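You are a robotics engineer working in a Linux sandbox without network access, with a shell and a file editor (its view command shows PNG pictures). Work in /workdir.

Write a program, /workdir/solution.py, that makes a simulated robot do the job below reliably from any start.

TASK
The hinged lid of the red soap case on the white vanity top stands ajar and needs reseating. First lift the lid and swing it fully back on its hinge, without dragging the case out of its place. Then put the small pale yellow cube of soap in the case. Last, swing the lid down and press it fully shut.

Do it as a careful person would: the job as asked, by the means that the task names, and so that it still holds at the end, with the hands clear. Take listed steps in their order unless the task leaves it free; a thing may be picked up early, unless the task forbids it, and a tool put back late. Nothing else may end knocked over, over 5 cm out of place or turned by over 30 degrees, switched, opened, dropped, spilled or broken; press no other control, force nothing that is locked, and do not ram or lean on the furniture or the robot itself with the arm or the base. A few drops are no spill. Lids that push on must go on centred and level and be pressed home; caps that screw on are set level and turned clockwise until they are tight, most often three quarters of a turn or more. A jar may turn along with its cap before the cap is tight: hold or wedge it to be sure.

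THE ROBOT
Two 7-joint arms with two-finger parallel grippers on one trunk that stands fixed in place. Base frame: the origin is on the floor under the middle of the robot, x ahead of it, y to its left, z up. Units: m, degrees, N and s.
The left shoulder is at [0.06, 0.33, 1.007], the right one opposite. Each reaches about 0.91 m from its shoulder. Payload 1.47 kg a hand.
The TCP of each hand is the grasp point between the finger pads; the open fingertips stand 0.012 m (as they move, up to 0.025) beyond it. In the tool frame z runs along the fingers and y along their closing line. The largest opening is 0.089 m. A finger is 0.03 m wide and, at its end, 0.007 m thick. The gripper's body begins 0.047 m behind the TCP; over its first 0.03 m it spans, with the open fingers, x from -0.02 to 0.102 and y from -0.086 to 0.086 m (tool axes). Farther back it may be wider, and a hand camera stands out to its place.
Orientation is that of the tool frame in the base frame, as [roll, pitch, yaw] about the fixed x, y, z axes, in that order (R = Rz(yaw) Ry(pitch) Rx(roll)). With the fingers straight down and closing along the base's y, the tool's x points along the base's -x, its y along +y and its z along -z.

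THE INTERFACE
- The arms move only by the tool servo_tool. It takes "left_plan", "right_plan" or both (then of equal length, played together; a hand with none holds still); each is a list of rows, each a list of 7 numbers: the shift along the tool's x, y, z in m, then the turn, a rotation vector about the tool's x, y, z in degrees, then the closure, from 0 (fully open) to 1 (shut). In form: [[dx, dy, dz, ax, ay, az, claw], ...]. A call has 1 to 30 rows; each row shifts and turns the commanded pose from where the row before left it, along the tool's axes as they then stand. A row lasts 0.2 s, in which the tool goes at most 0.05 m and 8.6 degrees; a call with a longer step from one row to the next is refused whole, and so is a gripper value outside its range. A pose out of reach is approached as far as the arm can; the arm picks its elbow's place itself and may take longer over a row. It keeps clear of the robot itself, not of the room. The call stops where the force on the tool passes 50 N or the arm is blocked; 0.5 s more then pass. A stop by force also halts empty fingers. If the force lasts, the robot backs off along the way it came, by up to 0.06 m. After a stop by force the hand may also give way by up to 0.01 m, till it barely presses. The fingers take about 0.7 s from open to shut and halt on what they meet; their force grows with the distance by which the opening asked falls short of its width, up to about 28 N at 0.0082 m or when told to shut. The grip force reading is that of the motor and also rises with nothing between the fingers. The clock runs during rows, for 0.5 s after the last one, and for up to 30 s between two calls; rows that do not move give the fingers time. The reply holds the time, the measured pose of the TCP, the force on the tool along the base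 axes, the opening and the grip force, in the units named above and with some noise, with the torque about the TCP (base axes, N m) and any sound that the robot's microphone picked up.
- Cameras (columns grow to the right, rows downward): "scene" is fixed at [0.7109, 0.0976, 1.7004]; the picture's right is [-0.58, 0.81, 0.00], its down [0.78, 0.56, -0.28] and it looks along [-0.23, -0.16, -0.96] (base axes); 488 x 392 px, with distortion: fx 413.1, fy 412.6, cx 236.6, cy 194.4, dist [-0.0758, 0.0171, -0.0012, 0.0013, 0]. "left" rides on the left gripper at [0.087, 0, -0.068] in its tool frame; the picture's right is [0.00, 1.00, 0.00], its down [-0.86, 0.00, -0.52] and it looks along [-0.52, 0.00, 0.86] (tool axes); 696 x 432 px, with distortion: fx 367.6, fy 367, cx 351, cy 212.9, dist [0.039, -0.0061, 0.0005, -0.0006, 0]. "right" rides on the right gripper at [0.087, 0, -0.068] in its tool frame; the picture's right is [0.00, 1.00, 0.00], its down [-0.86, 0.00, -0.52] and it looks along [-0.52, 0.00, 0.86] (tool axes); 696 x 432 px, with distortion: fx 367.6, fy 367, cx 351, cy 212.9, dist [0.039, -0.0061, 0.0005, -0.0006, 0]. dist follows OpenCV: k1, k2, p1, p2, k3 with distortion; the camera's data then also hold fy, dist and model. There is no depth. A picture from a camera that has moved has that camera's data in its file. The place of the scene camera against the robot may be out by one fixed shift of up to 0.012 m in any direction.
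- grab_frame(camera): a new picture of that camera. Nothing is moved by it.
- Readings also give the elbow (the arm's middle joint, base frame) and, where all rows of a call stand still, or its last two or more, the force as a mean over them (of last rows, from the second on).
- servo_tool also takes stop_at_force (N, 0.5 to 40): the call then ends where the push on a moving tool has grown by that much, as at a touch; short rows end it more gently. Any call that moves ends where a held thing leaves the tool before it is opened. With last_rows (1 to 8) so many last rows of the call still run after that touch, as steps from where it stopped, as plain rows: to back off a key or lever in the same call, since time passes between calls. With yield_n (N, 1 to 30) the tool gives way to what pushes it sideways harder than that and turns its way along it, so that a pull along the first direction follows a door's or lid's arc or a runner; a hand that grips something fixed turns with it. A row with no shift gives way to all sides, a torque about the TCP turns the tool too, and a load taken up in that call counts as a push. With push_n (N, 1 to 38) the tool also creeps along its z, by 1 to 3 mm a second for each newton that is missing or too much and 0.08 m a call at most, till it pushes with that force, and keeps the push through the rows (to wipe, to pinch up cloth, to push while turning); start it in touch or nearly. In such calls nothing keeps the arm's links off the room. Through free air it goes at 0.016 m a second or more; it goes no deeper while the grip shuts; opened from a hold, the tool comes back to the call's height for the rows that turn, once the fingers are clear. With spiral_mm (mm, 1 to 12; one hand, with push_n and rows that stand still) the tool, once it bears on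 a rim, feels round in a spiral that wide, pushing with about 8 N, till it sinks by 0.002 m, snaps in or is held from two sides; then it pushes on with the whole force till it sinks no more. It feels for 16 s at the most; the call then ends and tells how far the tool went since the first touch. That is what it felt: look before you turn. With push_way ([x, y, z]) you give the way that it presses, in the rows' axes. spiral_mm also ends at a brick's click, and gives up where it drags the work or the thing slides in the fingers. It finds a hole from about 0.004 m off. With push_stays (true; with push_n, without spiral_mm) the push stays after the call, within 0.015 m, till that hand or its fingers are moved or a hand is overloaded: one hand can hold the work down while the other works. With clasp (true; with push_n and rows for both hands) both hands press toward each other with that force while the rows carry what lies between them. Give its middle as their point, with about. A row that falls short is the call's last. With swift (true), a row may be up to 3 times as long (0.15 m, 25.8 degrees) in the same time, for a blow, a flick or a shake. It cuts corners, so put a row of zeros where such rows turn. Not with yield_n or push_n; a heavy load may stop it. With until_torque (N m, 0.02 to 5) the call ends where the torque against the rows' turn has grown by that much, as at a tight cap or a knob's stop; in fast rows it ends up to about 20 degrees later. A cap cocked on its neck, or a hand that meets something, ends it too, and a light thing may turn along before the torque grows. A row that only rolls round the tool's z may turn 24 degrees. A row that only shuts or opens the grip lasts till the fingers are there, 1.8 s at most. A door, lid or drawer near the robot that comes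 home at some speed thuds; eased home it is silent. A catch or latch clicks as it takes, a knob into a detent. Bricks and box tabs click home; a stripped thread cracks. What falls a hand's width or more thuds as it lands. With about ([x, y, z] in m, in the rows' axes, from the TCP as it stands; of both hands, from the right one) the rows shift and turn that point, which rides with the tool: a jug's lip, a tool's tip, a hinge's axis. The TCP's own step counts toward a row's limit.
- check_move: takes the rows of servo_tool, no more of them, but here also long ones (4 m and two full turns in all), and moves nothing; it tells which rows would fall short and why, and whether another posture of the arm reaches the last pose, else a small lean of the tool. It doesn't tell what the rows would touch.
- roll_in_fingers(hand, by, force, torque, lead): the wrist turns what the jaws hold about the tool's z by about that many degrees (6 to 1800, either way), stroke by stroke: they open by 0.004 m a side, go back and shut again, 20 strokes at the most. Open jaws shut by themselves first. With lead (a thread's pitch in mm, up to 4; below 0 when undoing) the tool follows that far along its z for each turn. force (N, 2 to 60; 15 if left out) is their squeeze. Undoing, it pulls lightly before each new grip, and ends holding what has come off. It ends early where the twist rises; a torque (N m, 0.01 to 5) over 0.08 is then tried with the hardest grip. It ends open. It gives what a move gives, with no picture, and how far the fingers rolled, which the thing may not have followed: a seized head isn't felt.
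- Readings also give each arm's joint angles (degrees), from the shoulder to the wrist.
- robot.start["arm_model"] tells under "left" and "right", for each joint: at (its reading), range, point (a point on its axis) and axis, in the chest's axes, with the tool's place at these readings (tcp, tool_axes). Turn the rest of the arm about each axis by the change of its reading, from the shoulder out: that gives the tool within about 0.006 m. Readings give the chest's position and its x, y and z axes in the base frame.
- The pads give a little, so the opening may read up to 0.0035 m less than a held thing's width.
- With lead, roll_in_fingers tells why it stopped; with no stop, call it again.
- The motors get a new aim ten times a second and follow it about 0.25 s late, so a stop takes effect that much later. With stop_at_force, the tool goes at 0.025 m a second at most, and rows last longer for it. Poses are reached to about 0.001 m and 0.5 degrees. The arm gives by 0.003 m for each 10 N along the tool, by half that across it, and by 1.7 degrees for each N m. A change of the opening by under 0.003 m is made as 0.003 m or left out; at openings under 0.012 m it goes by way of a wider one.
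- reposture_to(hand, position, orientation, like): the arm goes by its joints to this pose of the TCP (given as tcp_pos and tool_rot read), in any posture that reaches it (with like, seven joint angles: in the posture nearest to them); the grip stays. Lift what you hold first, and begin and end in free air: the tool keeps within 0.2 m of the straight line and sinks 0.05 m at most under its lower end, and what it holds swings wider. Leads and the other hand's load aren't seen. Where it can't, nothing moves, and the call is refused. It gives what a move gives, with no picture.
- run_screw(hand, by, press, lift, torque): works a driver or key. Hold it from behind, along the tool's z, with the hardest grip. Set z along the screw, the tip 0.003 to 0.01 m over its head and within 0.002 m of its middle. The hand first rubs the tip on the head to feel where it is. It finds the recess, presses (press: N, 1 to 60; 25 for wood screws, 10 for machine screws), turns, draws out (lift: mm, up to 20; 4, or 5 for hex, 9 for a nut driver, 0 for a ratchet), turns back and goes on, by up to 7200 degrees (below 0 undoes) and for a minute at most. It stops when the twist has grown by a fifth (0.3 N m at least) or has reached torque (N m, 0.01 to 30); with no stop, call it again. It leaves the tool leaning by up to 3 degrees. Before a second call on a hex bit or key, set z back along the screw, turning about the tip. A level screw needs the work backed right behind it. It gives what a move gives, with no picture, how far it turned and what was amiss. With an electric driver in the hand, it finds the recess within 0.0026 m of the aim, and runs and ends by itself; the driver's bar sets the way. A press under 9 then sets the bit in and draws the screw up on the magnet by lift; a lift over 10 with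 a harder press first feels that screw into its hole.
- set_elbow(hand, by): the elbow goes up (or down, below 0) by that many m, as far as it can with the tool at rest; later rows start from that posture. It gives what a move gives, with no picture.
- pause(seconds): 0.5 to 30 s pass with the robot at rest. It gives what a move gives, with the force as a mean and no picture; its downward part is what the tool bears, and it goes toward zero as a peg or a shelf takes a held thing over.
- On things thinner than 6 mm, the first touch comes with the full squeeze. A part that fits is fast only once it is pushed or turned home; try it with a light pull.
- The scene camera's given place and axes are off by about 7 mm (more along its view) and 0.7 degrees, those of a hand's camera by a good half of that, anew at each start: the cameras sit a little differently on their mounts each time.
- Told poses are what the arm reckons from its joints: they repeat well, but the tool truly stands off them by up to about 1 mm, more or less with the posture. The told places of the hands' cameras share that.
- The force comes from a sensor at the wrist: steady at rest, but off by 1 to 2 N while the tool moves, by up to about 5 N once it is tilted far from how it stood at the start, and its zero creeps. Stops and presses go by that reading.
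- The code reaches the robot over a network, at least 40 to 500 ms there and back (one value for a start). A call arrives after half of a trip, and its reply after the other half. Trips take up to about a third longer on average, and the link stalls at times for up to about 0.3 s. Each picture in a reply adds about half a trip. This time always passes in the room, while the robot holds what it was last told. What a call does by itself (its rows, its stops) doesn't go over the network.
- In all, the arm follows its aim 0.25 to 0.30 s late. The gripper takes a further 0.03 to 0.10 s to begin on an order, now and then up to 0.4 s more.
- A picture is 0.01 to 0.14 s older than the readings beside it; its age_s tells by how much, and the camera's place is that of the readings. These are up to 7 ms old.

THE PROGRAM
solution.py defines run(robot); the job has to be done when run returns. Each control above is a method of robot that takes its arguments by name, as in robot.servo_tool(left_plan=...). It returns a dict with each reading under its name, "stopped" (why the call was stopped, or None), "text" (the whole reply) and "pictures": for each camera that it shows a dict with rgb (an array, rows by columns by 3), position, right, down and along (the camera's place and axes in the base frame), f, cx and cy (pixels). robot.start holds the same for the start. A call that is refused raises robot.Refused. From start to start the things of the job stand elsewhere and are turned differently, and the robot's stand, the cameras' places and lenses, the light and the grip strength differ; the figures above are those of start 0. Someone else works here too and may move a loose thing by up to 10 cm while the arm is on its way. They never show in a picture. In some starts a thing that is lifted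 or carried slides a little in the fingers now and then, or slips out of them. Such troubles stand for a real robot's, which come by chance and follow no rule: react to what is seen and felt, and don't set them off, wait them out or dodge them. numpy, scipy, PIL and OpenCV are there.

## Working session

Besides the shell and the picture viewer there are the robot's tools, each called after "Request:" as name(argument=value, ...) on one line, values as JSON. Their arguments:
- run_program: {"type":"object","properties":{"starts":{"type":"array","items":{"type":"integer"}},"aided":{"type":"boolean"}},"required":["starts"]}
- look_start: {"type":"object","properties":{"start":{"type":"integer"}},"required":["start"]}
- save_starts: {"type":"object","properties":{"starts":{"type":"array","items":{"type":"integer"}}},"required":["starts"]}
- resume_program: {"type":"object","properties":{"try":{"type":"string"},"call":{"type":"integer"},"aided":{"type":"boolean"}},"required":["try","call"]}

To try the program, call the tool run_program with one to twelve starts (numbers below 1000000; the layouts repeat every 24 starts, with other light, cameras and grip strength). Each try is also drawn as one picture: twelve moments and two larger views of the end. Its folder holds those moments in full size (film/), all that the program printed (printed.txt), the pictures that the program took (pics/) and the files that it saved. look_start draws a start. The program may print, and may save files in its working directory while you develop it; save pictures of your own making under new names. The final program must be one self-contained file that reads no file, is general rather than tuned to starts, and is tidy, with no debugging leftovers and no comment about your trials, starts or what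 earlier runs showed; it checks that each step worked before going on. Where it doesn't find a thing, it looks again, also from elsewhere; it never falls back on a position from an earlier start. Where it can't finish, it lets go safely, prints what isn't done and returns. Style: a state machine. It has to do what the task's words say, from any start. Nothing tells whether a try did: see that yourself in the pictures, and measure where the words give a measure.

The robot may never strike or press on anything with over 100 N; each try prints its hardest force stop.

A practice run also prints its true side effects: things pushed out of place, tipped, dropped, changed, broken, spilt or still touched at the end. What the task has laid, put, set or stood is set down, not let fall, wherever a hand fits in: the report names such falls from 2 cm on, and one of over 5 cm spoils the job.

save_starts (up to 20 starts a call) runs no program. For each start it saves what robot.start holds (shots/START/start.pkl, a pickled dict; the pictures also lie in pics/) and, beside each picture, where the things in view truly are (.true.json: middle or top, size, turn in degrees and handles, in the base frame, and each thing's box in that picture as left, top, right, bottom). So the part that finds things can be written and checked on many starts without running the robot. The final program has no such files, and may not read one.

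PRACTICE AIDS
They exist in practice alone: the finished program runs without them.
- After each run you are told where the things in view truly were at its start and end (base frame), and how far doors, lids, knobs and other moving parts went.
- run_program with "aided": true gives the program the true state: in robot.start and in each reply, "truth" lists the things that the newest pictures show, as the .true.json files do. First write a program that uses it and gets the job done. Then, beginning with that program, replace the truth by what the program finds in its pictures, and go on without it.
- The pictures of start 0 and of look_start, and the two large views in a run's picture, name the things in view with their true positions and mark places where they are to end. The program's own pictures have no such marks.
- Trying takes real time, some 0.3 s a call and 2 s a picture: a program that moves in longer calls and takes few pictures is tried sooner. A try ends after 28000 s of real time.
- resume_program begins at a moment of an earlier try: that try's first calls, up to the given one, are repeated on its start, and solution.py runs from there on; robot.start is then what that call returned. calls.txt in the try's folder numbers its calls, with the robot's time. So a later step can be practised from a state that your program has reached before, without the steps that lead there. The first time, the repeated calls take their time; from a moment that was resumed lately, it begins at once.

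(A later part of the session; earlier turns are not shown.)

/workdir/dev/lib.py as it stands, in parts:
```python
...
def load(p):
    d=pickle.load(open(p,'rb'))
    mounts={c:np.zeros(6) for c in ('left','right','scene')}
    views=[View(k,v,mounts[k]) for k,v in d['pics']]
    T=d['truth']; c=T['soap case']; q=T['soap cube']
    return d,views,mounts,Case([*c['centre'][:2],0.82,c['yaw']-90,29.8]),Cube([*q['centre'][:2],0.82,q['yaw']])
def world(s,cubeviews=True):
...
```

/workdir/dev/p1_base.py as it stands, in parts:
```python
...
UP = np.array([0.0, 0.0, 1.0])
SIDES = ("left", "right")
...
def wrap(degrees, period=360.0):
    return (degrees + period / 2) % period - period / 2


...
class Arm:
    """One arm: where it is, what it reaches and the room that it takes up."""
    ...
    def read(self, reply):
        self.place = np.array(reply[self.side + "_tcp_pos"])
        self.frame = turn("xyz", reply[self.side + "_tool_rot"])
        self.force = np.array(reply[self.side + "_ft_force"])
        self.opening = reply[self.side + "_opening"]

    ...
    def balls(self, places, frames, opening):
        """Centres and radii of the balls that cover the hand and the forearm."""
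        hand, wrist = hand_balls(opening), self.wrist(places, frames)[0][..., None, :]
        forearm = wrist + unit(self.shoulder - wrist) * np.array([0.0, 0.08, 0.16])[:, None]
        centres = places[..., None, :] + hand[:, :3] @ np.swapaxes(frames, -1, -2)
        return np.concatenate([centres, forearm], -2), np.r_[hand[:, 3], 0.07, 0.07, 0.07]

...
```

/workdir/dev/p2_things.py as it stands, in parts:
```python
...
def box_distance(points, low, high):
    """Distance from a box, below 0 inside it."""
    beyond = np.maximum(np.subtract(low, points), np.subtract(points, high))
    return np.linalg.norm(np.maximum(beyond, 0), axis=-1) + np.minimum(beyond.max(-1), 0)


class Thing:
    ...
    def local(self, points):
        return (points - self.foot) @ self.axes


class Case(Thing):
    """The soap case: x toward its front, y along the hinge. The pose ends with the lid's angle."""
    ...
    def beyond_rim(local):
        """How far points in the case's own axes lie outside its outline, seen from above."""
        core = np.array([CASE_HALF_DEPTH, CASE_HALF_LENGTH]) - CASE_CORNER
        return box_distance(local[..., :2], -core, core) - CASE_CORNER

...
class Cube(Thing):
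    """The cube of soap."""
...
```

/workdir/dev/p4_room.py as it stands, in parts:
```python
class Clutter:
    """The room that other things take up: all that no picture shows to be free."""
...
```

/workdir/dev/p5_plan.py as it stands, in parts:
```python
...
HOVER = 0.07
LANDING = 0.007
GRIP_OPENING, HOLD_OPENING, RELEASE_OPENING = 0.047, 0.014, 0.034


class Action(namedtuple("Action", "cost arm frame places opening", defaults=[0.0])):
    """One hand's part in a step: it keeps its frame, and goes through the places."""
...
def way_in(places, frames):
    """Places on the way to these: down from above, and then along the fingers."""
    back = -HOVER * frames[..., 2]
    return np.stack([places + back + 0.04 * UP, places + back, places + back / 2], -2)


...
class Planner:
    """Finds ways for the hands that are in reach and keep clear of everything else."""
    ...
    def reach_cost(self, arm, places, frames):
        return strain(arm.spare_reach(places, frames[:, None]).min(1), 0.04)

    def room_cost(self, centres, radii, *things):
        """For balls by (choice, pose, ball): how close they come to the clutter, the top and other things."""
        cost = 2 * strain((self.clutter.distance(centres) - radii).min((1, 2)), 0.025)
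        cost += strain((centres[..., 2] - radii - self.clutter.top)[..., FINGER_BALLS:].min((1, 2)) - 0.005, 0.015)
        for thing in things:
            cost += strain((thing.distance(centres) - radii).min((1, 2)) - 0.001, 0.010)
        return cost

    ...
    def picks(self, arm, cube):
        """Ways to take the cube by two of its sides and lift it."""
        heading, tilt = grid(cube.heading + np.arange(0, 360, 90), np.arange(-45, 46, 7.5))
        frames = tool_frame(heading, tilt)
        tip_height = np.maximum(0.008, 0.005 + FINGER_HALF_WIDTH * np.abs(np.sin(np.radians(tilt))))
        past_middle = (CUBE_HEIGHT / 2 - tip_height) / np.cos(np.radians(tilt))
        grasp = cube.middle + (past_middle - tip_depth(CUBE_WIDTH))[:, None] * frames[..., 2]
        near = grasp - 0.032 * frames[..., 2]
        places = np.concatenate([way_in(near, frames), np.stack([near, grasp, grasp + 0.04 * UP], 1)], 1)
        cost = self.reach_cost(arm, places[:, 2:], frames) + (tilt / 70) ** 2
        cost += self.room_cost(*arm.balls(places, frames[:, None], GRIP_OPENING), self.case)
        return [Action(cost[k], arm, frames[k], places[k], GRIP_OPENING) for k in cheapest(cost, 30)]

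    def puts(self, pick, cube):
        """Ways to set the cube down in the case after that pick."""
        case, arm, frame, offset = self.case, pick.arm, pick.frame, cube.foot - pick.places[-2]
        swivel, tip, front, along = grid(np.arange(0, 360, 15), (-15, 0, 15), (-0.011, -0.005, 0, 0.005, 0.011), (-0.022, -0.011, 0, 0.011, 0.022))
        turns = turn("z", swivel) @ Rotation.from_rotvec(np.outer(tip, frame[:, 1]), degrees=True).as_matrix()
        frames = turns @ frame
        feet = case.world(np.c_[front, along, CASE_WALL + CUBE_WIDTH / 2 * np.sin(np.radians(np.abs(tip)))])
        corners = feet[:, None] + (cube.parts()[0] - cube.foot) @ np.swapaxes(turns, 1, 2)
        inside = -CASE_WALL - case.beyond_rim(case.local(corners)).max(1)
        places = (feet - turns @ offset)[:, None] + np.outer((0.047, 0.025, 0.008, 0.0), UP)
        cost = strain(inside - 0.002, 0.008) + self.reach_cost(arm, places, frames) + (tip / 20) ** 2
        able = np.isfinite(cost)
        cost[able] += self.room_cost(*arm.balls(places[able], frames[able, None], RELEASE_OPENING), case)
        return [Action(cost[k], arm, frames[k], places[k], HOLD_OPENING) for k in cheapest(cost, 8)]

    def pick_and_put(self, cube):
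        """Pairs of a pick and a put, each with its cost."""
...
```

```bash
cd /workdir; cat dev/p6_task.py; cat dev/dbg.py
```

```text
# ------------------------------------------------------------------ moving

BRISK, GENTLE, CREEP = 0.04, 0.012, 0.001
"""Lengths of a row: in the open, near things, and when feeling for a touch."""


class Body:
    """The robot's controls, in terms of poses and views."""

    def __init__(self, robot):
        self.robot = robot
        self.arms = [Arm(side, robot.start) for side in SIDES]
        self.mounts = {camera: np.zeros(6) for camera in MOUNT_PLAY}

    def look(self, camera):
        return View(camera, self.robot.grab_frame(camera=camera)["pictures"][camera], self.mounts[camera])

    def glance(self):
        return [self.look(camera) for camera in self.mounts]

    def servo(self, arm, rows, **options):
        reply = self.robot.servo_tool(**{arm.side + "_plan": [row for row, _ in rows]}, **options)
        for each in self.arms:
            each.read(reply)
        arm.aim = rows[-1][1]
        return reply

    def feel(self, arm, poses, step, guard=None):
        """Go through the poses, at most till the push grows by `guard`. Tells why it ended early, if it did."""
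        rows = arm.rows(poses, step)
        for first in range(0, len(rows), 30):
            stopped = self.servo(arm, rows[first:first + 30], **({"stop_at_force": guard} if guard else {}))["stopped"]
            if stopped or np.linalg.norm(arm.place - arm.aim[0]) > 0.015:
                arm.resync()
                return stopped or "it fell short"
        return None

    def move(self, arm, poses, step, guard=None):
        stopped = self.feel(arm, poses, step, guard)
        if stopped:
            raise Setback(f"the {arm.side} hand did not get through: {stopped}")

    def arrive(self, arm, poses, step):
        """Go through poses in free air, and come to rest at the last."""
        self.move(arm, poses + poses[-1:] * 2, step)
        arm.resync()
        arm.idle_force = arm.force

    def ease_off(self, arm, pose):
        """Go to a pose in free air from a touch, which may have bent the arm."""
        for _ in range(4):
            self.feel(arm, [pose] * 3, GENTLE)
            arm.resync()
            if np.linalg.norm(arm.place - pose[0]) < 0.002:
                break

    def set_grip(self, arm, opening):
        arm.grip = opening
        self.servo(arm, arm.rows([arm.aim] * 3, GENTLE))

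    def push_down(self, arm, force, **options):
        """Push straight down with a force. Tells whether something clicked."""
        way, reading = (-arm.aim[1][2]).tolist(), float(np.clip(force + arm.idle_force[2], 1, 38))
        for _ in range(2):
            reply = self.servo(arm, arm.rows([arm.aim] * 12, GENTLE), push_n=reading, push_way=way, **options)
            arm.resync()
            if "click" in reply["text"] or arm.force[2] > reading - 0.3 * force:
                return "click" in reply["text"]
        raise Setback(f"the {arm.side} hand finds nothing to press on")

    def reaches(self, arm, poses):
        some = [poses[k] for k in np.unique(np.rint(np.linspace(0, len(poses) - 1, 30)).astype(int))]
        rows = [row for row, _ in arm.rows(some, np.inf, np.inf)]
        return "fall short" not in self.robot.check_move(**{arm.side + "_plan": rows})["text"]

    def unwind(self, arm):
        """Go to the arm's resting pose by its joints, with all of them far from their limits."""
        place, frame = arm.rest()
        angles = Rotation.from_matrix(frame).as_euler("xyz", degrees=True)
        try:
            arm.read(self.robot.reposture_to(hand=arm.side, position=place.tolist(), orientation=angles.tolist(),
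                                             like=EASY_POSTURE))
        except self.robot.Refused:
            if np.linalg.norm(arm.place - place) > 0.03:
                raise
        arm.resync()


# ------------------------------------------------------------------ the job

EASY_POSTURE = [0, -45, 0, 135, 0, 45, 0]
SURVEY_VIEWS = ((10, -75), (25, 0), (10, 75))
CHECK_VIEWS = ((15, 65),)
SOAP_VIEWS = ((15, 60), (15, -60))
HOLD_FORCE, PRESS_FORCES = 10.0, (10.0, 17.0, 26.0, 38.0)
LID_OPEN, LID_LOWERED, LID_SHUT = 127.0, 38.0, 1.5
MOST_SETBACKS, MOST_VISITS = 5, 8


class State(Enum):
    STAND_BACK = "standing back"
    SURVEY = "finding the case"
    TAKE_STOCK = "checking the case"
    OPEN_LID = "swinging the lid back"
    FIND_SOAP = "finding the soap"
    PICK_SOAP = "taking the soap"
    PUT_SOAP = "putting the soap in the case"
    LOWER_LID = "swinging the lid down"
    PRESS_LID = "pressing the lid shut"
    DONE = "done"
    GIVE_UP = "giving up"


class Job:
    """The state machine. Each state is a method that returns the next state, or raises a Setback."""

    def __init__(self, robot):
        self.body = Body(robot)
        self.arms = self.body.arms
        self.top = self.arms[0].shoulder[2] - 0.15
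        self.clutter = Clutter(self.top)
        self.case = self.cube = self.pick = None
        self.views, self.outlines, self.trails, self.failed = [], [], {}, []
        self.opened = self.soap_inside = self.clicked = False
        self.visits, self.setbacks = Counter(), Counter()

    def run(self):
        state = State.STAND_BACK
        while state not in (State.DONE, State.GIVE_UP):
            self.visits[state] += 1
            try:
                state = getattr(self, state.name.lower())()
            except (Setback, self.body.robot.Refused) as setback:
                print(f"Setback in {state.value}: {setback}")
                self.setbacks[state] += 1
                state = State.STAND_BACK if self.setbacks[state] < MOST_SETBACKS else State.GIVE_UP
            if state not in (State.STAND_BACK, State.SURVEY, State.TAKE_STOCK) and self.visits[state] >= MOST_VISITS:
                state = State.GIVE_UP
        getattr(self, state.name.lower())()

    # States

    def stand_back(self):
        self.back_out()
        for arm in self.arms:
            if arm.loaded:
                self.put_back()
            self.retire(arm)
        return State.SURVEY

    def survey(self):
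        self.case, self.clutter = None, Clutter(self.top)
        self.views = self.body.glance()
        if self.setbacks[State.SURVEY] or not case_sightings(self.views):
            self.views += self.sweep()
        seen = case_sightings(self.views)
        if not seen:
            raise Setback("the case is not to be seen")
        middle = crossing(seen[0])
        self.clutter = Clutter(middle[2] - CASE_HEIGHT)
        self.views += self.tour(self.arms, middle, SURVEY_VIEWS)
        found = locate_case(self.views)
        if not found:
            raise Setback("nothing red has the shape of the case")
        self.adopt(found)
        self.outlines = outlines_on(self.case, self.views)
        self.clutter = Clutter(self.top)
        self.map_clutter(self.views, [self.case])
        return self.next_step()

    def take_stock(self):
        self.views = self.tour(self.arms, self.case.middle, CHECK_VIEWS) + self.body.glance()
        self.outlines = []
        found = fit(self.case, outlines_on(self.case, self.views), CASE_DRIFT)
        if found.explained < 0.65 or found.thing.shift_from(self.case) > 0.012:
            raise Setback("the case or its lid is not where it should be")
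        self.case = found.thing
        return self.next_step()

    def open_lid(self):
        self.swing_lid(LID_STOP)
        return State.TAKE_STOCK

    def find_soap(self):
        if self.setbacks[State.FIND_SOAP] or not locate_cubes(self.views, self.top):
            self.views += self.sweep()
        for guess in locate_cubes(self.views, self.top)[:3]:
            middle = guess.thing.middle
            arm = min(self.arms, key=lambda arm: np.linalg.norm(middle - arm.shoulder))
            views = self.tour([arm], middle, SOAP_VIEWS) + [self.body.look("scene")]
            for found in locate_cubes(views, self.top):
                if found.explained > 0.5:
                    self.cube = found.thing
                    self.map_clutter(views + self.views[:2], [self.case, self.cube])
                    return State.PICK_SOAP
        raise Setback("nothing pale yellow has the shape of the cube")

    def pick_soap(self):
        self.pick = pick = self.choose(self.planner.pick_and_put(self.cube))[0]
        arm = pick.arm
        self.hover(pick)
        for places in (pick.places[2:4], pick.places[4:5]):
            if not shows_cube(self.body.look(arm.side), self.cube):
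                raise Setback("the cube is no longer where it was")
            self.follow(pick, places)
        self.body.set_grip(arm, HOLD_OPENING)
        if not arm.loaded:
            self.body.set_grip(arm, GRIP_OPENING)
            raise Setback("the fingers closed on nothing")
        del self.trails[arm]
        self.body.move(arm, [(pick.places[-1], pick.frame)], GENTLE)
        return State.PUT_SOAP

    def put_soap(self):
        (put,) = self.choose([(put.cost, (put,)) for put in self.planner.puts(self.pick, self.cube)])
        self.travel(put.arm, (put.places[0], put.frame))
        self.confirm_case()
        self.set_down(put)
        self.back_out()
        return State.TAKE_STOCK

    def lower_lid(self):
        self.swing_lid(LID_LOWERED)
        return State.TAKE_STOCK

    def press_lid(self):
        (press,) = self.choose([(press.cost, (press,)) for press in self.planner.presses()])
        self.hover(press)
        self.confirm_case()
        self.follow(press, press.places[2:], guard=10.0)
        self.case = self.case.with_lid(0.0)
        self.trails[press.arm] = press.poses(press.places[-1] + np.outer((0.05, 0.015), UP))
        self.clicked = any(self.body.push_down(press.arm, force) for force in PRESS_FORCES)
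        self.back_out()
        return State.TAKE_STOCK

    def done(self):
        print("Done: the lid was swung back, the soap is in the case and the lid is shut.")

    def give_up(self):
        try:
            self.stand_back()
        except (Setback, self.body.robot.Refused) as setback:
            print(f"The hands could not be cleared: {setback}")
        steps = ("swinging the lid back", "putting the soap in the case", "pressing the lid shut")
        print("Not done: " + ", ".join(steps[2 if self.soap_inside else int(self.opened):]) + ".")

    # Deciding

    @property
    def planner(self):
        return Planner(self.arms, self.case, self.clutter)

    def next_step(self):
        """The state that follows from what the latest views show."""
        lid = self.case.lid
        self.opened |= lid >= LID_OPEN
        if lid > 100:
            self.soap_inside = shows_soap_inside(self.views, self.case)
        if not self.soap_inside:
            return State.FIND_SOAP if lid >= LID_OPEN else State.OPEN_LID
        if lid > LID_LOWERED + 10:
            return State.LOWER_LID
        return State.DONE if lid < LID_SHUT + self.clicked else State.PRESS_LID

    def choose(self, options):
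        """Of costs and their actions, the cheapest that the arms can do. Being like a failed action adds to a cost."""
        options = ranked((cost + sum(a.is_like(b) for a, b in product(actions, self.failed)), actions)
                         for cost, actions in options)
        refused = []
        for actions in options:
            if len(refused) < 15 and not any(a.is_like(b) for a, b in product(actions, refused)):
                unfit = next((action for action in actions if not self.can_do(action)), None)
                if unfit is None:
                    return actions
                refused.append(unfit)
        raise Setback("there is no room for the hands, or they do not reach")

    def can_do(self, action):
        poses = action.poses(action.places)
        return self.route(action.arm, poses[0], poses[1:]) is not None

    def route(self, arm, goal, onward=()):
        routes = self.planner.routes(arm, arm.aim, goal)
        return next((poses for poses in routes[:12:3] if self.body.reaches(arm, [*poses, *onward])), None)

    # Looking

    def tour(self, arms, target, stations):
        """Views of the target from each station, a tilt and a roll, as low down as is known to be safe."""
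        views = []
        for arm in arms:
            arm.grip = FULL_OPENING
            for tilt, roll in stations:
                poses = [arm.viewpoint(target, tilt, roll, self.clutter.top + height) for height in (0.14, 0.20, 0.26)]
                roomy = [pose for pose, room in zip(poses, self.planner.clearance(arm, poses)) if room > 0.03]
                route = next(filter(None, (self.route(arm, pose) for pose in roomy or poses[-1:])), None)
                if route:
                    self.body.arrive(arm, route, BRISK)
                    views.append(self.body.look(arm.side))
            self.retire(arm)
        return views

    def sweep(self):
        """Views of the whole of the vanity top."""
        spots = [(arm, np.array([0.65, side * arm.shoulder[1], self.top])) for arm in self.arms for side in (1.2, 0.3)]
        return [view for arm, spot in spots for view in self.tour([arm], spot, SOAP_VIEWS)]

    def map_clutter(self, views, things):
        for view in views:
            if view.camera in SIDES:
                self.clutter.add(view, things)
        self.clutter.settle(things)

    def adopt(self, found):
        for camera, change in found.mount_changes.items():
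            self.body.mounts[camera] += change
        self.case, self.top = found.thing, found.thing.foot[2]

    def confirm_case(self):
        """Check from where the hands are that the case has stayed put; these views also sharpen a fresh survey."""
        outlines = outlines_on(self.case, self.body.glance())
        found = fit(self.case, outlines, CASE_DRIFT)
        if found.explained < 0.35 or found.thing.shift_from(self.case) > 0.009:
            raise Setback("the case is no longer where it was")
        if self.outlines:
            self.adopt(fit(self.case, self.outlines + outlines, CASE_LEEWAY, True))
            self.outlines = []

    # Going in and out

    def travel(self, arm, goal):
        poses = self.route(arm, goal)
        if not poses:
            raise Setback(f"there is no clear route for the {arm.side} hand")
        self.body.arrive(arm, poses, BRISK / 2 if arm.loaded else BRISK)

    def hover(self, action):
        """Bring the hand to where it looks at the work, before it goes in."""
        action.arm.grip = action.opening
        first, second = action.poses(action.places[:2])
        self.travel(action.arm, first)
        self.trails[action.arm] = [first]
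        self.body.arrive(action.arm, [second], GENTLE)
        self.trails[action.arm].append(second)

    def follow(self, action, places, guard=5.0):
        """Go on through places of an action, and note them as the way back."""
        arm, poses = action.arm, action.poses(places)
        stopped = self.body.feel(arm, poses, GENTLE, guard)
        reached = np.linalg.norm(places - arm.place, axis=1).argmin() if stopped else len(poses)
        self.trails.setdefault(arm, []).extend(poses[:reached])
        if stopped:
            self.failed.append(action)
            raise Setback(f"the {arm.side} hand did not get through: {stopped}")

    def back_out(self):
        """Take the hands out by the ways that they came in, the last one first."""
        while self.trails:
            arm, trail = self.trails.popitem()
            if trail:
                self.body.ease_off(arm, trail[-1])
                self.body.arrive(arm, trail[::-1], GENTLE)
            if not arm.loaded:
                self.retire(arm)

    def retire(self, arm):
        """Bring an arm to rest: by a clear route or else upward, and the last of the way by its joints."""
        place, frame = arm.aim
        upward = [(arm.within_reach(np.r_[place[:2], arm.rest()[0][2]], frame), frame)]
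        self.body.feel(arm, self.route(arm, arm.rest()) or upward, BRISK)
        self.body.unwind(arm)

    # Handling

    def swing_lid(self, goal):
        """One hand pins the case down while the other pushes the lid round to an angle."""
        hold, swing = self.choose(self.planner.hold_and_swing(np.linspace(self.case.lid, goal, 11)))
        planned_for = self.case
        self.hover(hold)
        self.confirm_case()
        hold, swing = hold.moved(planned_for, self.case), swing.moved(planned_for, self.case)
        self.follow(hold, hold.places[2:4])
        self.body.push_down(hold.arm, HOLD_FORCE, push_stays=True)
        if np.linalg.norm(hold.arm.place - hold.places[-1]) > 0.012:
            self.failed.append(hold)
            raise Setback("the holding hand is not on the rim")
        self.hover(swing)
        self.confirm_case()
        self.follow(swing, swing.places[2:4])
        self.follow(swing, swing.places[4:-5], guard=12.0)
        if goal == LID_STOP:
            self.feel_for_stop(swing)
        else:
            self.follow(swing, swing.places[-5:-4], guard=12.0)
        self.case = self.case.with_lid(goal)
        self.trails[swing.arm] = swing.poses(swing.places[:-5:-1])
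        self.back_out()

    def feel_for_stop(self, swing):
        """Push the lid on till it meets its stop, and a little harder if that seems to come early."""
        end, onward = swing.places[-5], self.case.lid_axes(LID_STOP)[:, 2]
        for guard, places in ((5.0, [end, end + 0.010 * onward]), (8.0, [end + 0.010 * onward])):
            self.body.feel(swing.arm, swing.poses(places), CREEP, guard)
            if (swing.arm.place - end) @ onward > 0:
                break

    def set_down(self, put):
        """Lower the cube till it is borne, and let go of it."""
        arm = put.arm
        self.trails[arm] = [(put.places[0], put.frame)]
        self.follow(put, put.places[1:-1], guard=4.0)
        self.body.feel(arm, [(put.places[-1] - 0.008 * UP, put.frame)], CREEP, 3.0)
        self.body.set_grip(arm, RELEASE_OPENING)

    def put_back(self):
        grasp, lifted = self.pick.places[-2:]
        self.travel(self.pick.arm, (lifted, self.pick.frame))
        self.set_down(self.pick._replace(places=np.array([lifted, grasp + 0.008 * UP, grasp])))
        self.back_out()


def run(robot):
    Job(robot).run()


# ---------------- development only
import pickle, time as _time
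_log={'T':{}, 'pics':[], 't':0, 'n':0}
class _Spy:
    def __init__(s,r): s._r=r; s.start=r.start; s.Refused=r.Refused
    def __getattr__(s,n):
        f=getattr(s._r,n)
        def g(**k):
            r=f(**k); _log['n']+=1
            for t in r.get('truth') or []: _log['T'][t['name']]=t
            _log['t']=r.get('t',_log['t'])
            if n=='grab_frame': _log['pics'].append((_log.get('state'),k['camera'],r['pictures'][k['camera']],dict(_log['T'])))
            ex=[x for x in r['text'].split('\n') if x and not x.startswith(('left_','right_','chest','t:')) and 'joints allow' not in x]
            for h in SIDES:
                e=r.get(h+'_elbow')
                if e and e[2]<1.03 and e[0]>0.33: print('   elbow',h,e)
            if n=='check_move':
                if 'fall short' in r['text']: print('   chk',r['text'][:5],r['text'].split('(',1)[1].split(';')[0][:40])
            elif n=='servo_tool':
                h='left' if 'left_plan' in k else 'right'
                if VERBOSE and 'stop_at_force' in k or 'push_n' in k or ex and max(abs(x) for x in k[h+'_plan'][-1][:3])>0.0011 or ex and 'FORCE' not in ' '.join(ex).replace('the force on the tool changed','FORCE'): print('   #%d'%_log['n'],h[0],round(k.get('push_n',0),1),k.get('stop_at_force',''),'F',r[h+'_ft_force'],'z',r[h+'_tcp_pos'][2],' '.join(ex).replace('the force on the tool changed by as much as was asked','FORCE').split('; the commanded')[0][:130])
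            return r
        return g
VERBOSE=False
def _true():
    T=_log['T']
    if 'soap case' not in T: return None
    c=T['soap case']; return Case([*c['centre'][:2],0.82,c['yaw']-90,T['soap case lid']['now']])
def _err(c):
    t=_true()
    if t is None: return np.round(c.pose*[1,1,1,1,1],3).tolist()
    d=c.pose-t.pose; d[3]=wrap(d[3]); return np.round(d*[1e3,1e3,1e3,1,1],1).tolist(),float(t.lid)
def _desc(a):
    z=a.frame[:,2]; x=a.frame[:,0]
    return '%s%s %.2f t%.0f h%.0f c%.0f'%(a.arm.side[0],'*' if a.opening>0.08 else '',a.cost,np.degrees(np.arccos(min(1,-z[2]))),np.degrees(np.arctan2(z[1],z[0])),np.degrees(np.arctan2(x[1],x[0])))
_ns=Job.next_step
def _next(s):
    st=_ns(s); print('#%d t%.0f'%(_log['n'],_log['t']),_err(s.case),st.name); _log['state']=st.name; return st
Job.next_step=_next
_ch=Job.choose
def _choose(s,o):
    a=_ch(s,o); print('  plan',[_desc(x) for x in a]); return a
Job.choose=_choose
_fit=fit
def fit(thing,o,leeway,*a,**k):
    f=_fit(thing,o,leeway,*a,**k)
    if leeway is CASE_DRIFT and (f.explained<0.55 or f.thing.shift_from(thing)>0.004): print('   track %.2f %.1f'%(f.explained,1e3*f.thing.shift_from(thing)))
    return f
_fs=Job.feel_for_stop
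def _ffs(s,sw):
    n=_log['n']; _fs(s,sw); print('   stop at %.1f after %d calls'%(1e3*(sw.arm.place-sw.places[-5])@s.case.lid_axes(130)[:,2],_log['n']-n),_err(s.case)[0])
Job.feel_for_stop=_ffs
def run(robot):
    try: Job(_Spy(robot)).run()
    finally:
        print('end t%.0f calls %d pics %d cpu %.0f'%(_log['t'],_log['n'],len(_log['pics']),_time.process_time()))
        pickle.dump(dict(pics=_log['pics'],start={k:v for k,v in robot.start.items() if k!='pictures'}),open('log.pkl','wb'))
```

```bash
cd /workdir; cat runs/017_start7/printed.txt | head -80; cd dev; cat t_log.py; python t_log.py 017_start7 | head -70
```

```text
#35 t67 ([-0.6, -1.0, 0.5, 0.3, 0.8], 29.8) OPEN_LID
  plan ['r 0.23 t57 h30 c-60', 'l* 0.00 t10 h90 c0']
   #45 r 8.7  F [-1.3, -3.0, 8.4] z 0.8678 
   stop at 3.3 after 1 calls [-2.6, -3.0, 0.6, 0.4, -99.1]
#80 t160 ([-0.9, -0.5, 0.8, 0.2, -0.8], 130.0) FIND_SOAP
  plan ['l 2.57 t38 h-67 c-67', 'l 0.64 t23 h83 c83']
  plan ['l 0.64 t23 h83 c83']
   track 0.58 8.7
   track 0.86 8.5
#131 t260 ([-0.0, -0.1, 0.8, 0.2, -0.6], 130.0) LOWER_LID
  plan ['r 0.06 t25 h30 c120', 'l 0.00 t25 h-94 c-94']
   #141 r 9.2  F [-1.3, -1.7, 9.1] z 0.8743 
#176 t353 ([-0.6, -0.7, 0.9, 0.5, -0.0], 35.6) PRESS_LID
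  plan ['l 0.02 t0 h-90 c-0']
   #185 l 9.9  F [-1.9, 0.5, 9.5] z 0.8878 heard: click
#206 t405 ([-0.5, -1.1, 1.0, 0.2, -0.2], -0.0) DONE
Done: the lid was swung back, the soap is in the case and the lid is shut.
end t405 calls 206 pics 52 cpu 39
from lib import *
import sys
d=pickle.load(open('/workdir/runs/%s/log.pkl'%sys.argv[1],'rb')); last=None
for i,(st,cam,p,T) in enumerate(d['pics']):
    c=T['soap case']; q=T.get('soap cube',{}); k=(c['centre'],c['yaw'],c['tilt'],T['soap case lid']['now'],q.get('centre'),q.get('yaw'))
    if k!=last: print(i,st,cam,k)
    last=k
0 None left ([0.543, 0.096, 0.836], 0.0, 0, 29.8, [0.588, 0.195, 0.832], -158.0)
12 OPEN_LID left ([0.545, 0.097, 0.836], 0.0, 0, 29.8, [0.588, 0.195, 0.832], -158.0)
15 OPEN_LID left ([0.542, 0.096, 0.836], 0.0, 0, 130.0, [0.588, 0.195, 0.832], -158.0)
25 FIND_SOAP left ([0.542, 0.091, 0.836], -4.0, 0, 130.0, [0.541, 0.099, 0.886], -8.0)
28 FIND_SOAP left ([0.542, 0.091, 0.836], -4.0, 0, 130.0, [0.542, 0.098, 0.836], -9.0)
36 LOWER_LID left ([0.544, 0.093, 0.836], -4.0, 0, 130.0, [0.543, 0.1, 0.836], -9.0)
39 LOWER_LID left ([0.541, 0.09, 0.836], -4.0, 0, 35.6, [0.54, 0.097, 0.836], -9.0)
47 PRESS_LID left ([0.542, 0.09, 0.836], -4.0, 0, -0.0, [0.541, 0.097, 0.836], -9.0)
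```

View /workdir/runs/017_start7/film.png

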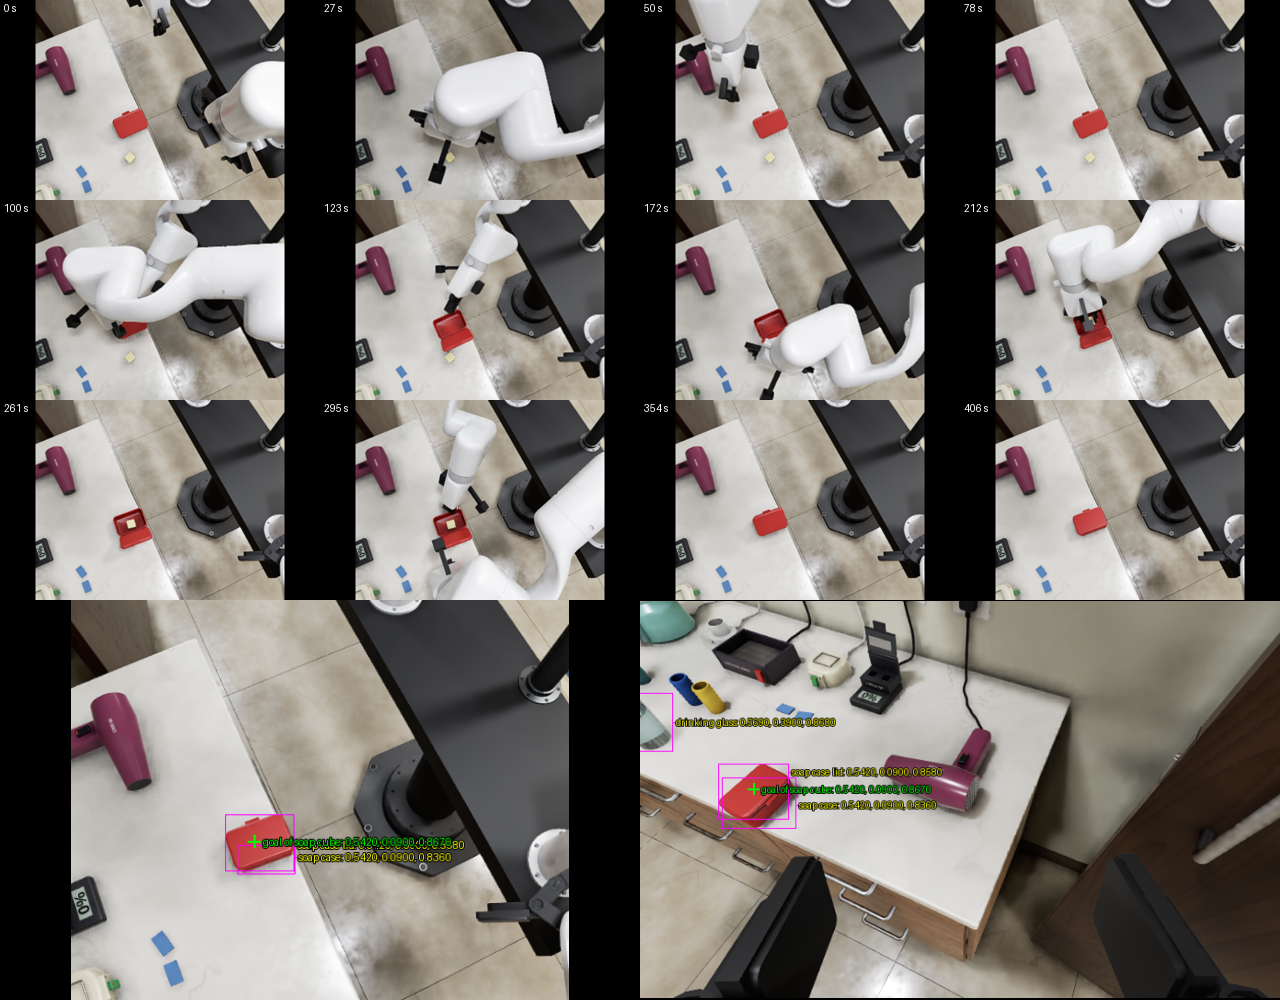

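```bash
cd /workdir/dev; cat lib.py; cat > t_sheet.py <<'E'
from lib import *
import sys
d=pickle.load(open('/workdir/runs/%s/log.pkl'%sys.argv[1],'rb'))
idx=[int(a) for a in sys.argv[2:]]
ims=[]
for i in idx:
    st,cam,p,T=d['pics'][i]
    im=cv2.resize(np.asarray(p['rgb'])[...,::-1].copy(),(520,324))
    cv2.putText(im,'%d %s %s'%(i,st,cam),(5,20),0,0.6,(0,255,0),2); ims.append(im)
while len(ims)%3: ims.append(ims[0]*0)
cv2.imwrite('/workdir/view/sheet.png',np.vstack([np.hstack(ims[k:k+3]) for k in range(0,len(ims),3)]))
E
python t_sheet.py 017_start7 20 21 22 23 24 25; sed -n 80,115p ../runs/017_start7/calls.txt | cut -c1-150
```

```text
import glob,pickle,time,os
_parts=sorted(glob.glob('/workdir/dev/p[0-9]_*.py'))
exec(compile(''.join(open(p).read() for p in _parts),'sol','exec'))
def surveys():
    out={}
    for p in sorted(glob.glob('/workdir/runs/01[01]_start*/survey.pkl')):
        out[int(p.split('start')[1].split('/')[0])]=p
    return dict(sorted(out.items()))
def load(p):
    d=pickle.load(open(p,'rb'))
    mounts={c:np.zeros(6) for c in ('left','right','scene')}
    views=[View(k,v,mounts[k]) for k,v in d['pics']]
    T=d['truth']; c=T['soap case']; q=T['soap cube']
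    return d,views,mounts,Case([*c['centre'][:2],0.82,c['yaw']-90,29.8]),Cube([*q['centre'][:2],0.82,q['yaw']])
def world(s,cubeviews=True):
    d,views,mounts,tc,tq=load(surveys()[s])
    O=outlines_of(showing(Patch.all_in(views[3:],Case),Case,tc.middle))
    r=fit(tc,O,[.05,.05,.05,60,40],True,12)
    for c,ch in r.mount_changes.items(): mounts[c]+=ch
    case=r.thing; cube=Cube([*tq.foot[:2],case.foot[2],tq.heading])
    C=Clutter(case.foot[2])
    for v in views[4:]: C.add(v,[case,cube] if cubeviews else [case])
    C.settle([case,cube] if cubeviews else [case])
    return d,views,case,cube,C
def heightmap(C,things,Z=3):
    h=(C.taken*np.arange(1,C.taken.shape[2]+1)).max(2)*C.CELL
    im=cv2.applyColorMap(np.clip(h/0.2*255,0,255).astype(np.uint8),cv2.COLORMAP_TURBO); im[h==0]=255
    im=cv2.resize(im,None,fx=Z,fy=Z,interpolation=cv2.INTER_NEAREST)
    for t in things:
        for p in t.parts():
            cv2.polylines(im,[cv2.convexHull((((p-C.origin)/C.CELL+.5)[:,1::-1]*Z).astype(np.int32))],True,(0,0,255),1)
    return im
80 161.2 s grab_frame
81 161.9 s check_move
82 166.4 s servo_tool
83 166.6 s grab_frame
84 167.2 s check_move
85 172.2 s servo_tool
86 172.4 s grab_frame
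87 173.0 s check_move
88 177.7 s servo_tool
89 179.1 s reposture_to
90 179.2 s grab_frame
91 180.6 s check_move
92 181.2 s check_move
93 181.6 s check_move
94 186.1 s servo_tool
95 187.9 s servo_tool
96 188.1 s grab_frame
97 191.7 s servo_tool
98 191.8 s grab_frame
99 193.9 s servo_tool
100 195.4 s servo_tool
101 196.9 s servo_tool
102 197.6 s check_move
103 198.1 s check_move
104 204.9 s servo_tool
105 211.2 s servo_tool
106 211.3 s grab_frame
107 211.6 s grab_frame
108 211.8 s grab_frame
109 214.3 s servo_tool
110 217.2 s servo_tool
111 218.6 s servo_tool
112 219.9 s servo_tool
113 222.0 s servo_tool
114 222.6 s check_move
115 229.1 s servo_tool
```

View /workdir/view/sheet.png

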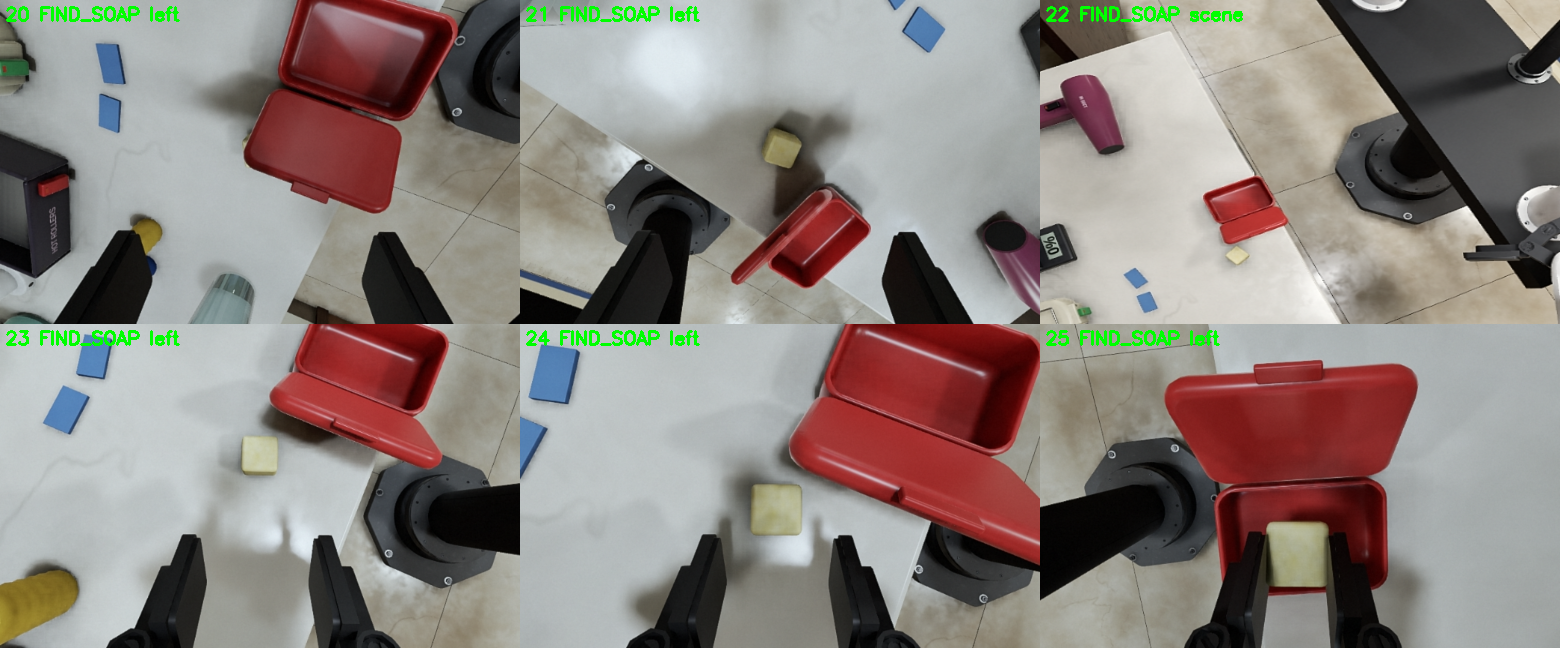

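```bash
cd /workdir/dev; ls ../shots | tr '\n' ' '; ls ../shots/0 ../shots/0/pics 2>/dev/null; cat > t_rel.py <<'E'
from lib import *
import json
for s in range(24):
    T={}
    for f in glob.glob('/workdir/shots/%d/**/*.true.json'%s,recursive=True):
        j=json.load(open(f))
        for t in (j if isinstance(j,list) else j.get('things',[])): T[t['name']]=t
    if 'soap case' not in T or 'soap cube' not in T: print(s,list(T)); continue
    c=T['soap case']; q=T['soap cube']
    C=Case([*c['centre'][:2],.82,c['yaw']-90,130])
    print(s,c['centre'][:2],round(wrap(c['yaw']-90)),q['centre'][:2],np.round(C.local(np.array(q['centre']))[:2]*1e3),round(np.linalg.norm(C.local(np.array(q['centre']))[:2])*1e3), [k for k in T if 'soap' not in k])
E
python t_rel.py
```

```text
0 1 10 11 12 13 14 15 16 17 18 19 2 20 21 22 23 3 4 5 6 7 8 9 ../shots/0:
pics
start.pkl

../shots/0/pics:
000_left.json
000_left.png
000_left.true.json
000_right.json
000_right.png
000_right.true.json
000_scene.json
000_scene.png
000_scene.true.json
0 [0.721, 0.064] -122 [0.619, -0.097] [191.  -1.] 191 ['drinking glass']
1 [0.561, 0.028] -101 [0.615, 0.15] [-130.   30.] 133 ['drinking glass']
2 [0.633, 0.164] 107 [0.74, -0.029] [-216.  -46.] 221 ['drinking glass', 'hair roller']
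3 [0.609, 0.063] -5 [0.604, -0.025] [  3. -88.] 88 ['drinking glass', 'hair roller']
4 [0.65, -0.075] 78 [0.57, -0.208] [-147.   51.] 155 ['drinking glass']
5 [0.726, 0.254] 107 [0.572, -0.044] [-240.  234.] 335 ['drinking glass', 'hair dryer', 'hair dryer switch']
6 [0.558, 0.233] 117 [0.541, -0.235] [-409.  228.] 468 ['drinking glass']
7 [0.543, 0.096] -90 [0.588, 0.195] [-99.  45.] 109 ['drinking glass', 'hair roller', 'hair dryer']
8 [0.624, 0.161] 160 [0.629, -0.011] [-64. 160.] 172 ['drinking glass', 'tissue wad', 'toothbrush button', 'electric toothbrush', 'hair roller', 'lotion bottle']
9 [0.734, 0.031] 134 [0.564, -0.214] [-58. 292.] 298 ['hair dryer', 'hair dryer switch', 'drinking glass']
10 [0.65, 0.128] -29 [0.567, -0.236] [ 104. -359.] 373 ['drinking glass', 'hair dryer']
11 [0.642, 0.163] 94 [0.67, 0.068] [-97. -21.] 99 ['drinking glass', 'brush head', 'hair roller', 'hair dryer', 'hair dryer switch', 'tissue wad', 'electric toothbrush']
12 [0.543, 0.147] -78 [0.786, -0.006] [200. 206.] 287 ['drinking glass', 'hair roller', 'tissue wad']
13 [0.633, 0.087] -18 [0.777, 0.071] [142.  29.] 145 ['drinking glass', 'hair roller', 'hair dryer']
14 [0.706, -0.04] 76 [0.775, 0.086] [139. -36.] 144 ['drinking glass', 'hair roller', 'mosquito mat', 'hair dryer', 'roller heater switch']
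15 [0.729, 0.093] -120 [0.616, 0.184] [ -22. -143.] 145 ['drinking glass']
16 [0.576, 0.145] 71 [0.616, 0.011] [-114.  -81.] 140 ['drinking glass', 'hair dryer', 'hair roller']
17 [0.67, 0.027] 83 [0.647, 0.182] [151.  42.] 157 ['drinking glass', 'hair dryer', 'hair roller']
18 [0.729, -0.004] 99 [0.572, -0.226] [-195.  190.] 272 ['drinking glass', 'hair roller', 'mosquito mat', 'hair dryer', 'roller heater switch']
19 [0.671, 0.273] 95 [0.526, -0.053] [-312.  173.] 357 ['drinking glass', 'tissue wad', 'hair roller', 'electric toothbrush', 'hair dryer', 'hair dryer switch']
20 [0.546, 0.08] -128 [0.538, 0.174] [-69. -64.] 94 ['drinking glass', 'hair roller', 'tissue wad']
21 [0.686, -0.11] 135 [0.735, -0.016] [  32. -101.] 106 ['drinking glass']
22 [0.623, -0.061] -24 [0.657, 0.151] [-55. 208.] 215 ['drinking glass', 'hair roller']
23 [0.624, 0.122] -10 [0.55, 0.24] [-93. 103.] 139 ['hair dryer', 'hair dryer switch', 'drinking glass', 'mosquito mat']
```

```bash
cd /workdir/dev; cat mkworlds.py; ls *.pkl /tmp/*.pkl 2>/dev/null; python - <<'E'
import re
s=open('p5_plan.py').read()
old=s[s.index("        near = grasp - 0.032"):s.index("        cost = self.reach_cost(arm, places[:, 2:], frames) + (tilt / 70) ** 2")]
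new='''        near, lifted = grasp - 0.032 * frames[..., 2], grasp + 0.008 * UP
        places = np.concatenate([way_in(near, frames), np.stack([near, grasp, lifted], 1),
                                 way_in(lifted, frames)[:, :0:-1]], 1)
'''
print(old)
E
```

```text
from lib import *
W={}
for s in surveys():
    d,views,case,cube,C=world(s)
    W[s]=dict(start=d['start'],case=case.pose,cube=cube.pose,room=C.room.astype(np.float32),taken=C.taken)
pickle.dump(W,open('/tmp/worlds.pkl','wb'))
/tmp/worlds.pkl
        near = grasp - 0.032 * frames[..., 2]
        places = np.concatenate([way_in(near, frames), np.stack([near, grasp, grasp + 0.04 * UP], 1)], 1)
```

```bash
cd /workdir/dev; python - <<'E'
s=open('p5_plan.py').read()
old=s[s.index("        near = grasp - 0.032"):s.index("        return [Action(cost[k], arm, frames[k], places[k], GRIP_OPENING)")]
new='''        near = grasp - 0.032 * frames[..., 2]
        places = np.concatenate([way_in(near, frames), np.stack([near, (near + grasp) / 2, grasp], 1)], 1)
        cost = self.reach_cost(arm, places[:, 2:], frames) + (tilt / 70) ** 2
        in_and_out = np.concatenate([places, places + LIFT], 1)
        cost += self.room_cost(*arm.balls(in_and_out, frames[:, None], GRIP_OPENING), self.case)
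'''
s=s.replace(old,new).replace("LANDING = 0.007\n","LANDING = 0.007\nLIFT = 0.008 * UP\n").replace("cube.foot - pick.places[-2]","cube.foot - pick.places[-1]")
open('p5_plan.py','w').write(s)
E
cat > t_near.py <<'E'
from lib import *
W=pickle.load(open('/tmp/worlds.pkl','rb'))
w=W[0]; arms=[Arm(s,w['start']) for s in SIDES]
C=Clutter(0.82); C.room=np.full(C.room.shape,0.2); 
rng=np.random.default_rng(0); R=[]
t=time.time()
for k in range(500):
    case=Case([rng.uniform(.54,.74),rng.uniform(-.11,.28),.82,rng.uniform(0,360),130])
    r,a=rng.uniform(.086,.15),rng.uniform(0,2*np.pi)
    p=case.world([r*np.cos(a),r*np.sin(a),0])
    if not .52<p[0]<.79: continue
    cube=Cube([*p,rng.uniform(0,90)])
    P=Planner(arms,case,C).pick_and_put(cube)
    best=min(P,key=lambda x:x[0])[1][0].cost if P else 9
    l=case.local(p)
    gap=box_distance(l[:2],(-.085,-.05),(-.034,.05))
    R.append((gap,best,min([c for c,_ in P] or [9]),case.beyond_rim(l)))
R=np.array(R); print(time.time()-t,len(R))
for lo,hi in zip([-1,0,.01,.02,.03,.04,.05,.06,.08],[0,.01,.02,.03,.04,.05,.06,.08,1]):
    m=(R[:,0]>=lo)&(R[:,0]<hi)
    if m.any(): print(lo,hi,m.sum(),'none',(R[m,1]==9).sum(),'pick cost',np.round(np.percentile(R[m,1],[10,50,90,100]),2),'total',np.round(np.percentile(R[m,2],[10,50,90,100]),2))
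E
python t_near.py
```

```text
326.54888010025024 393
-1 0 8 none 5 pick cost [0.31 9.   9.   9.  ] total [0.45 9.   9.   9.  ]
0 0.01 9 none 5 pick cost [0.11 9.   9.   9.  ] total [0.11 9.   9.   9.  ]
0.01 0.02 24 none 1 pick cost [0.05 0.09 0.71 9.  ] total [0.06 0.13 1.18 9.  ]
0.02 0.03 32 none 7 pick cost [0.01 0.19 9.   9.  ] total [0.01 0.22 9.   9.  ]
0.03 0.04 26 none 3 pick cost [0.01 0.05 4.92 9.  ] total [0.01 0.09 4.92 9.  ]
0.04 0.05 37 none 3 pick cost [0.   0.05 0.67 9.  ] total [0.   0.08 0.78 9.  ]
0.05 0.06 29 none 2 pick cost [0.   0.01 0.7  9.  ] total [0.   0.01 0.91 9.  ]
0.06 0.08 54 none 0 pick cost [0.   0.01 0.1  0.5 ] total [0.   0.01 0.13 0.56]
0.08 1 174 none 0 pick cost [0.   0.01 0.1  0.72] total [0.   0.01 0.12 1.07]
```

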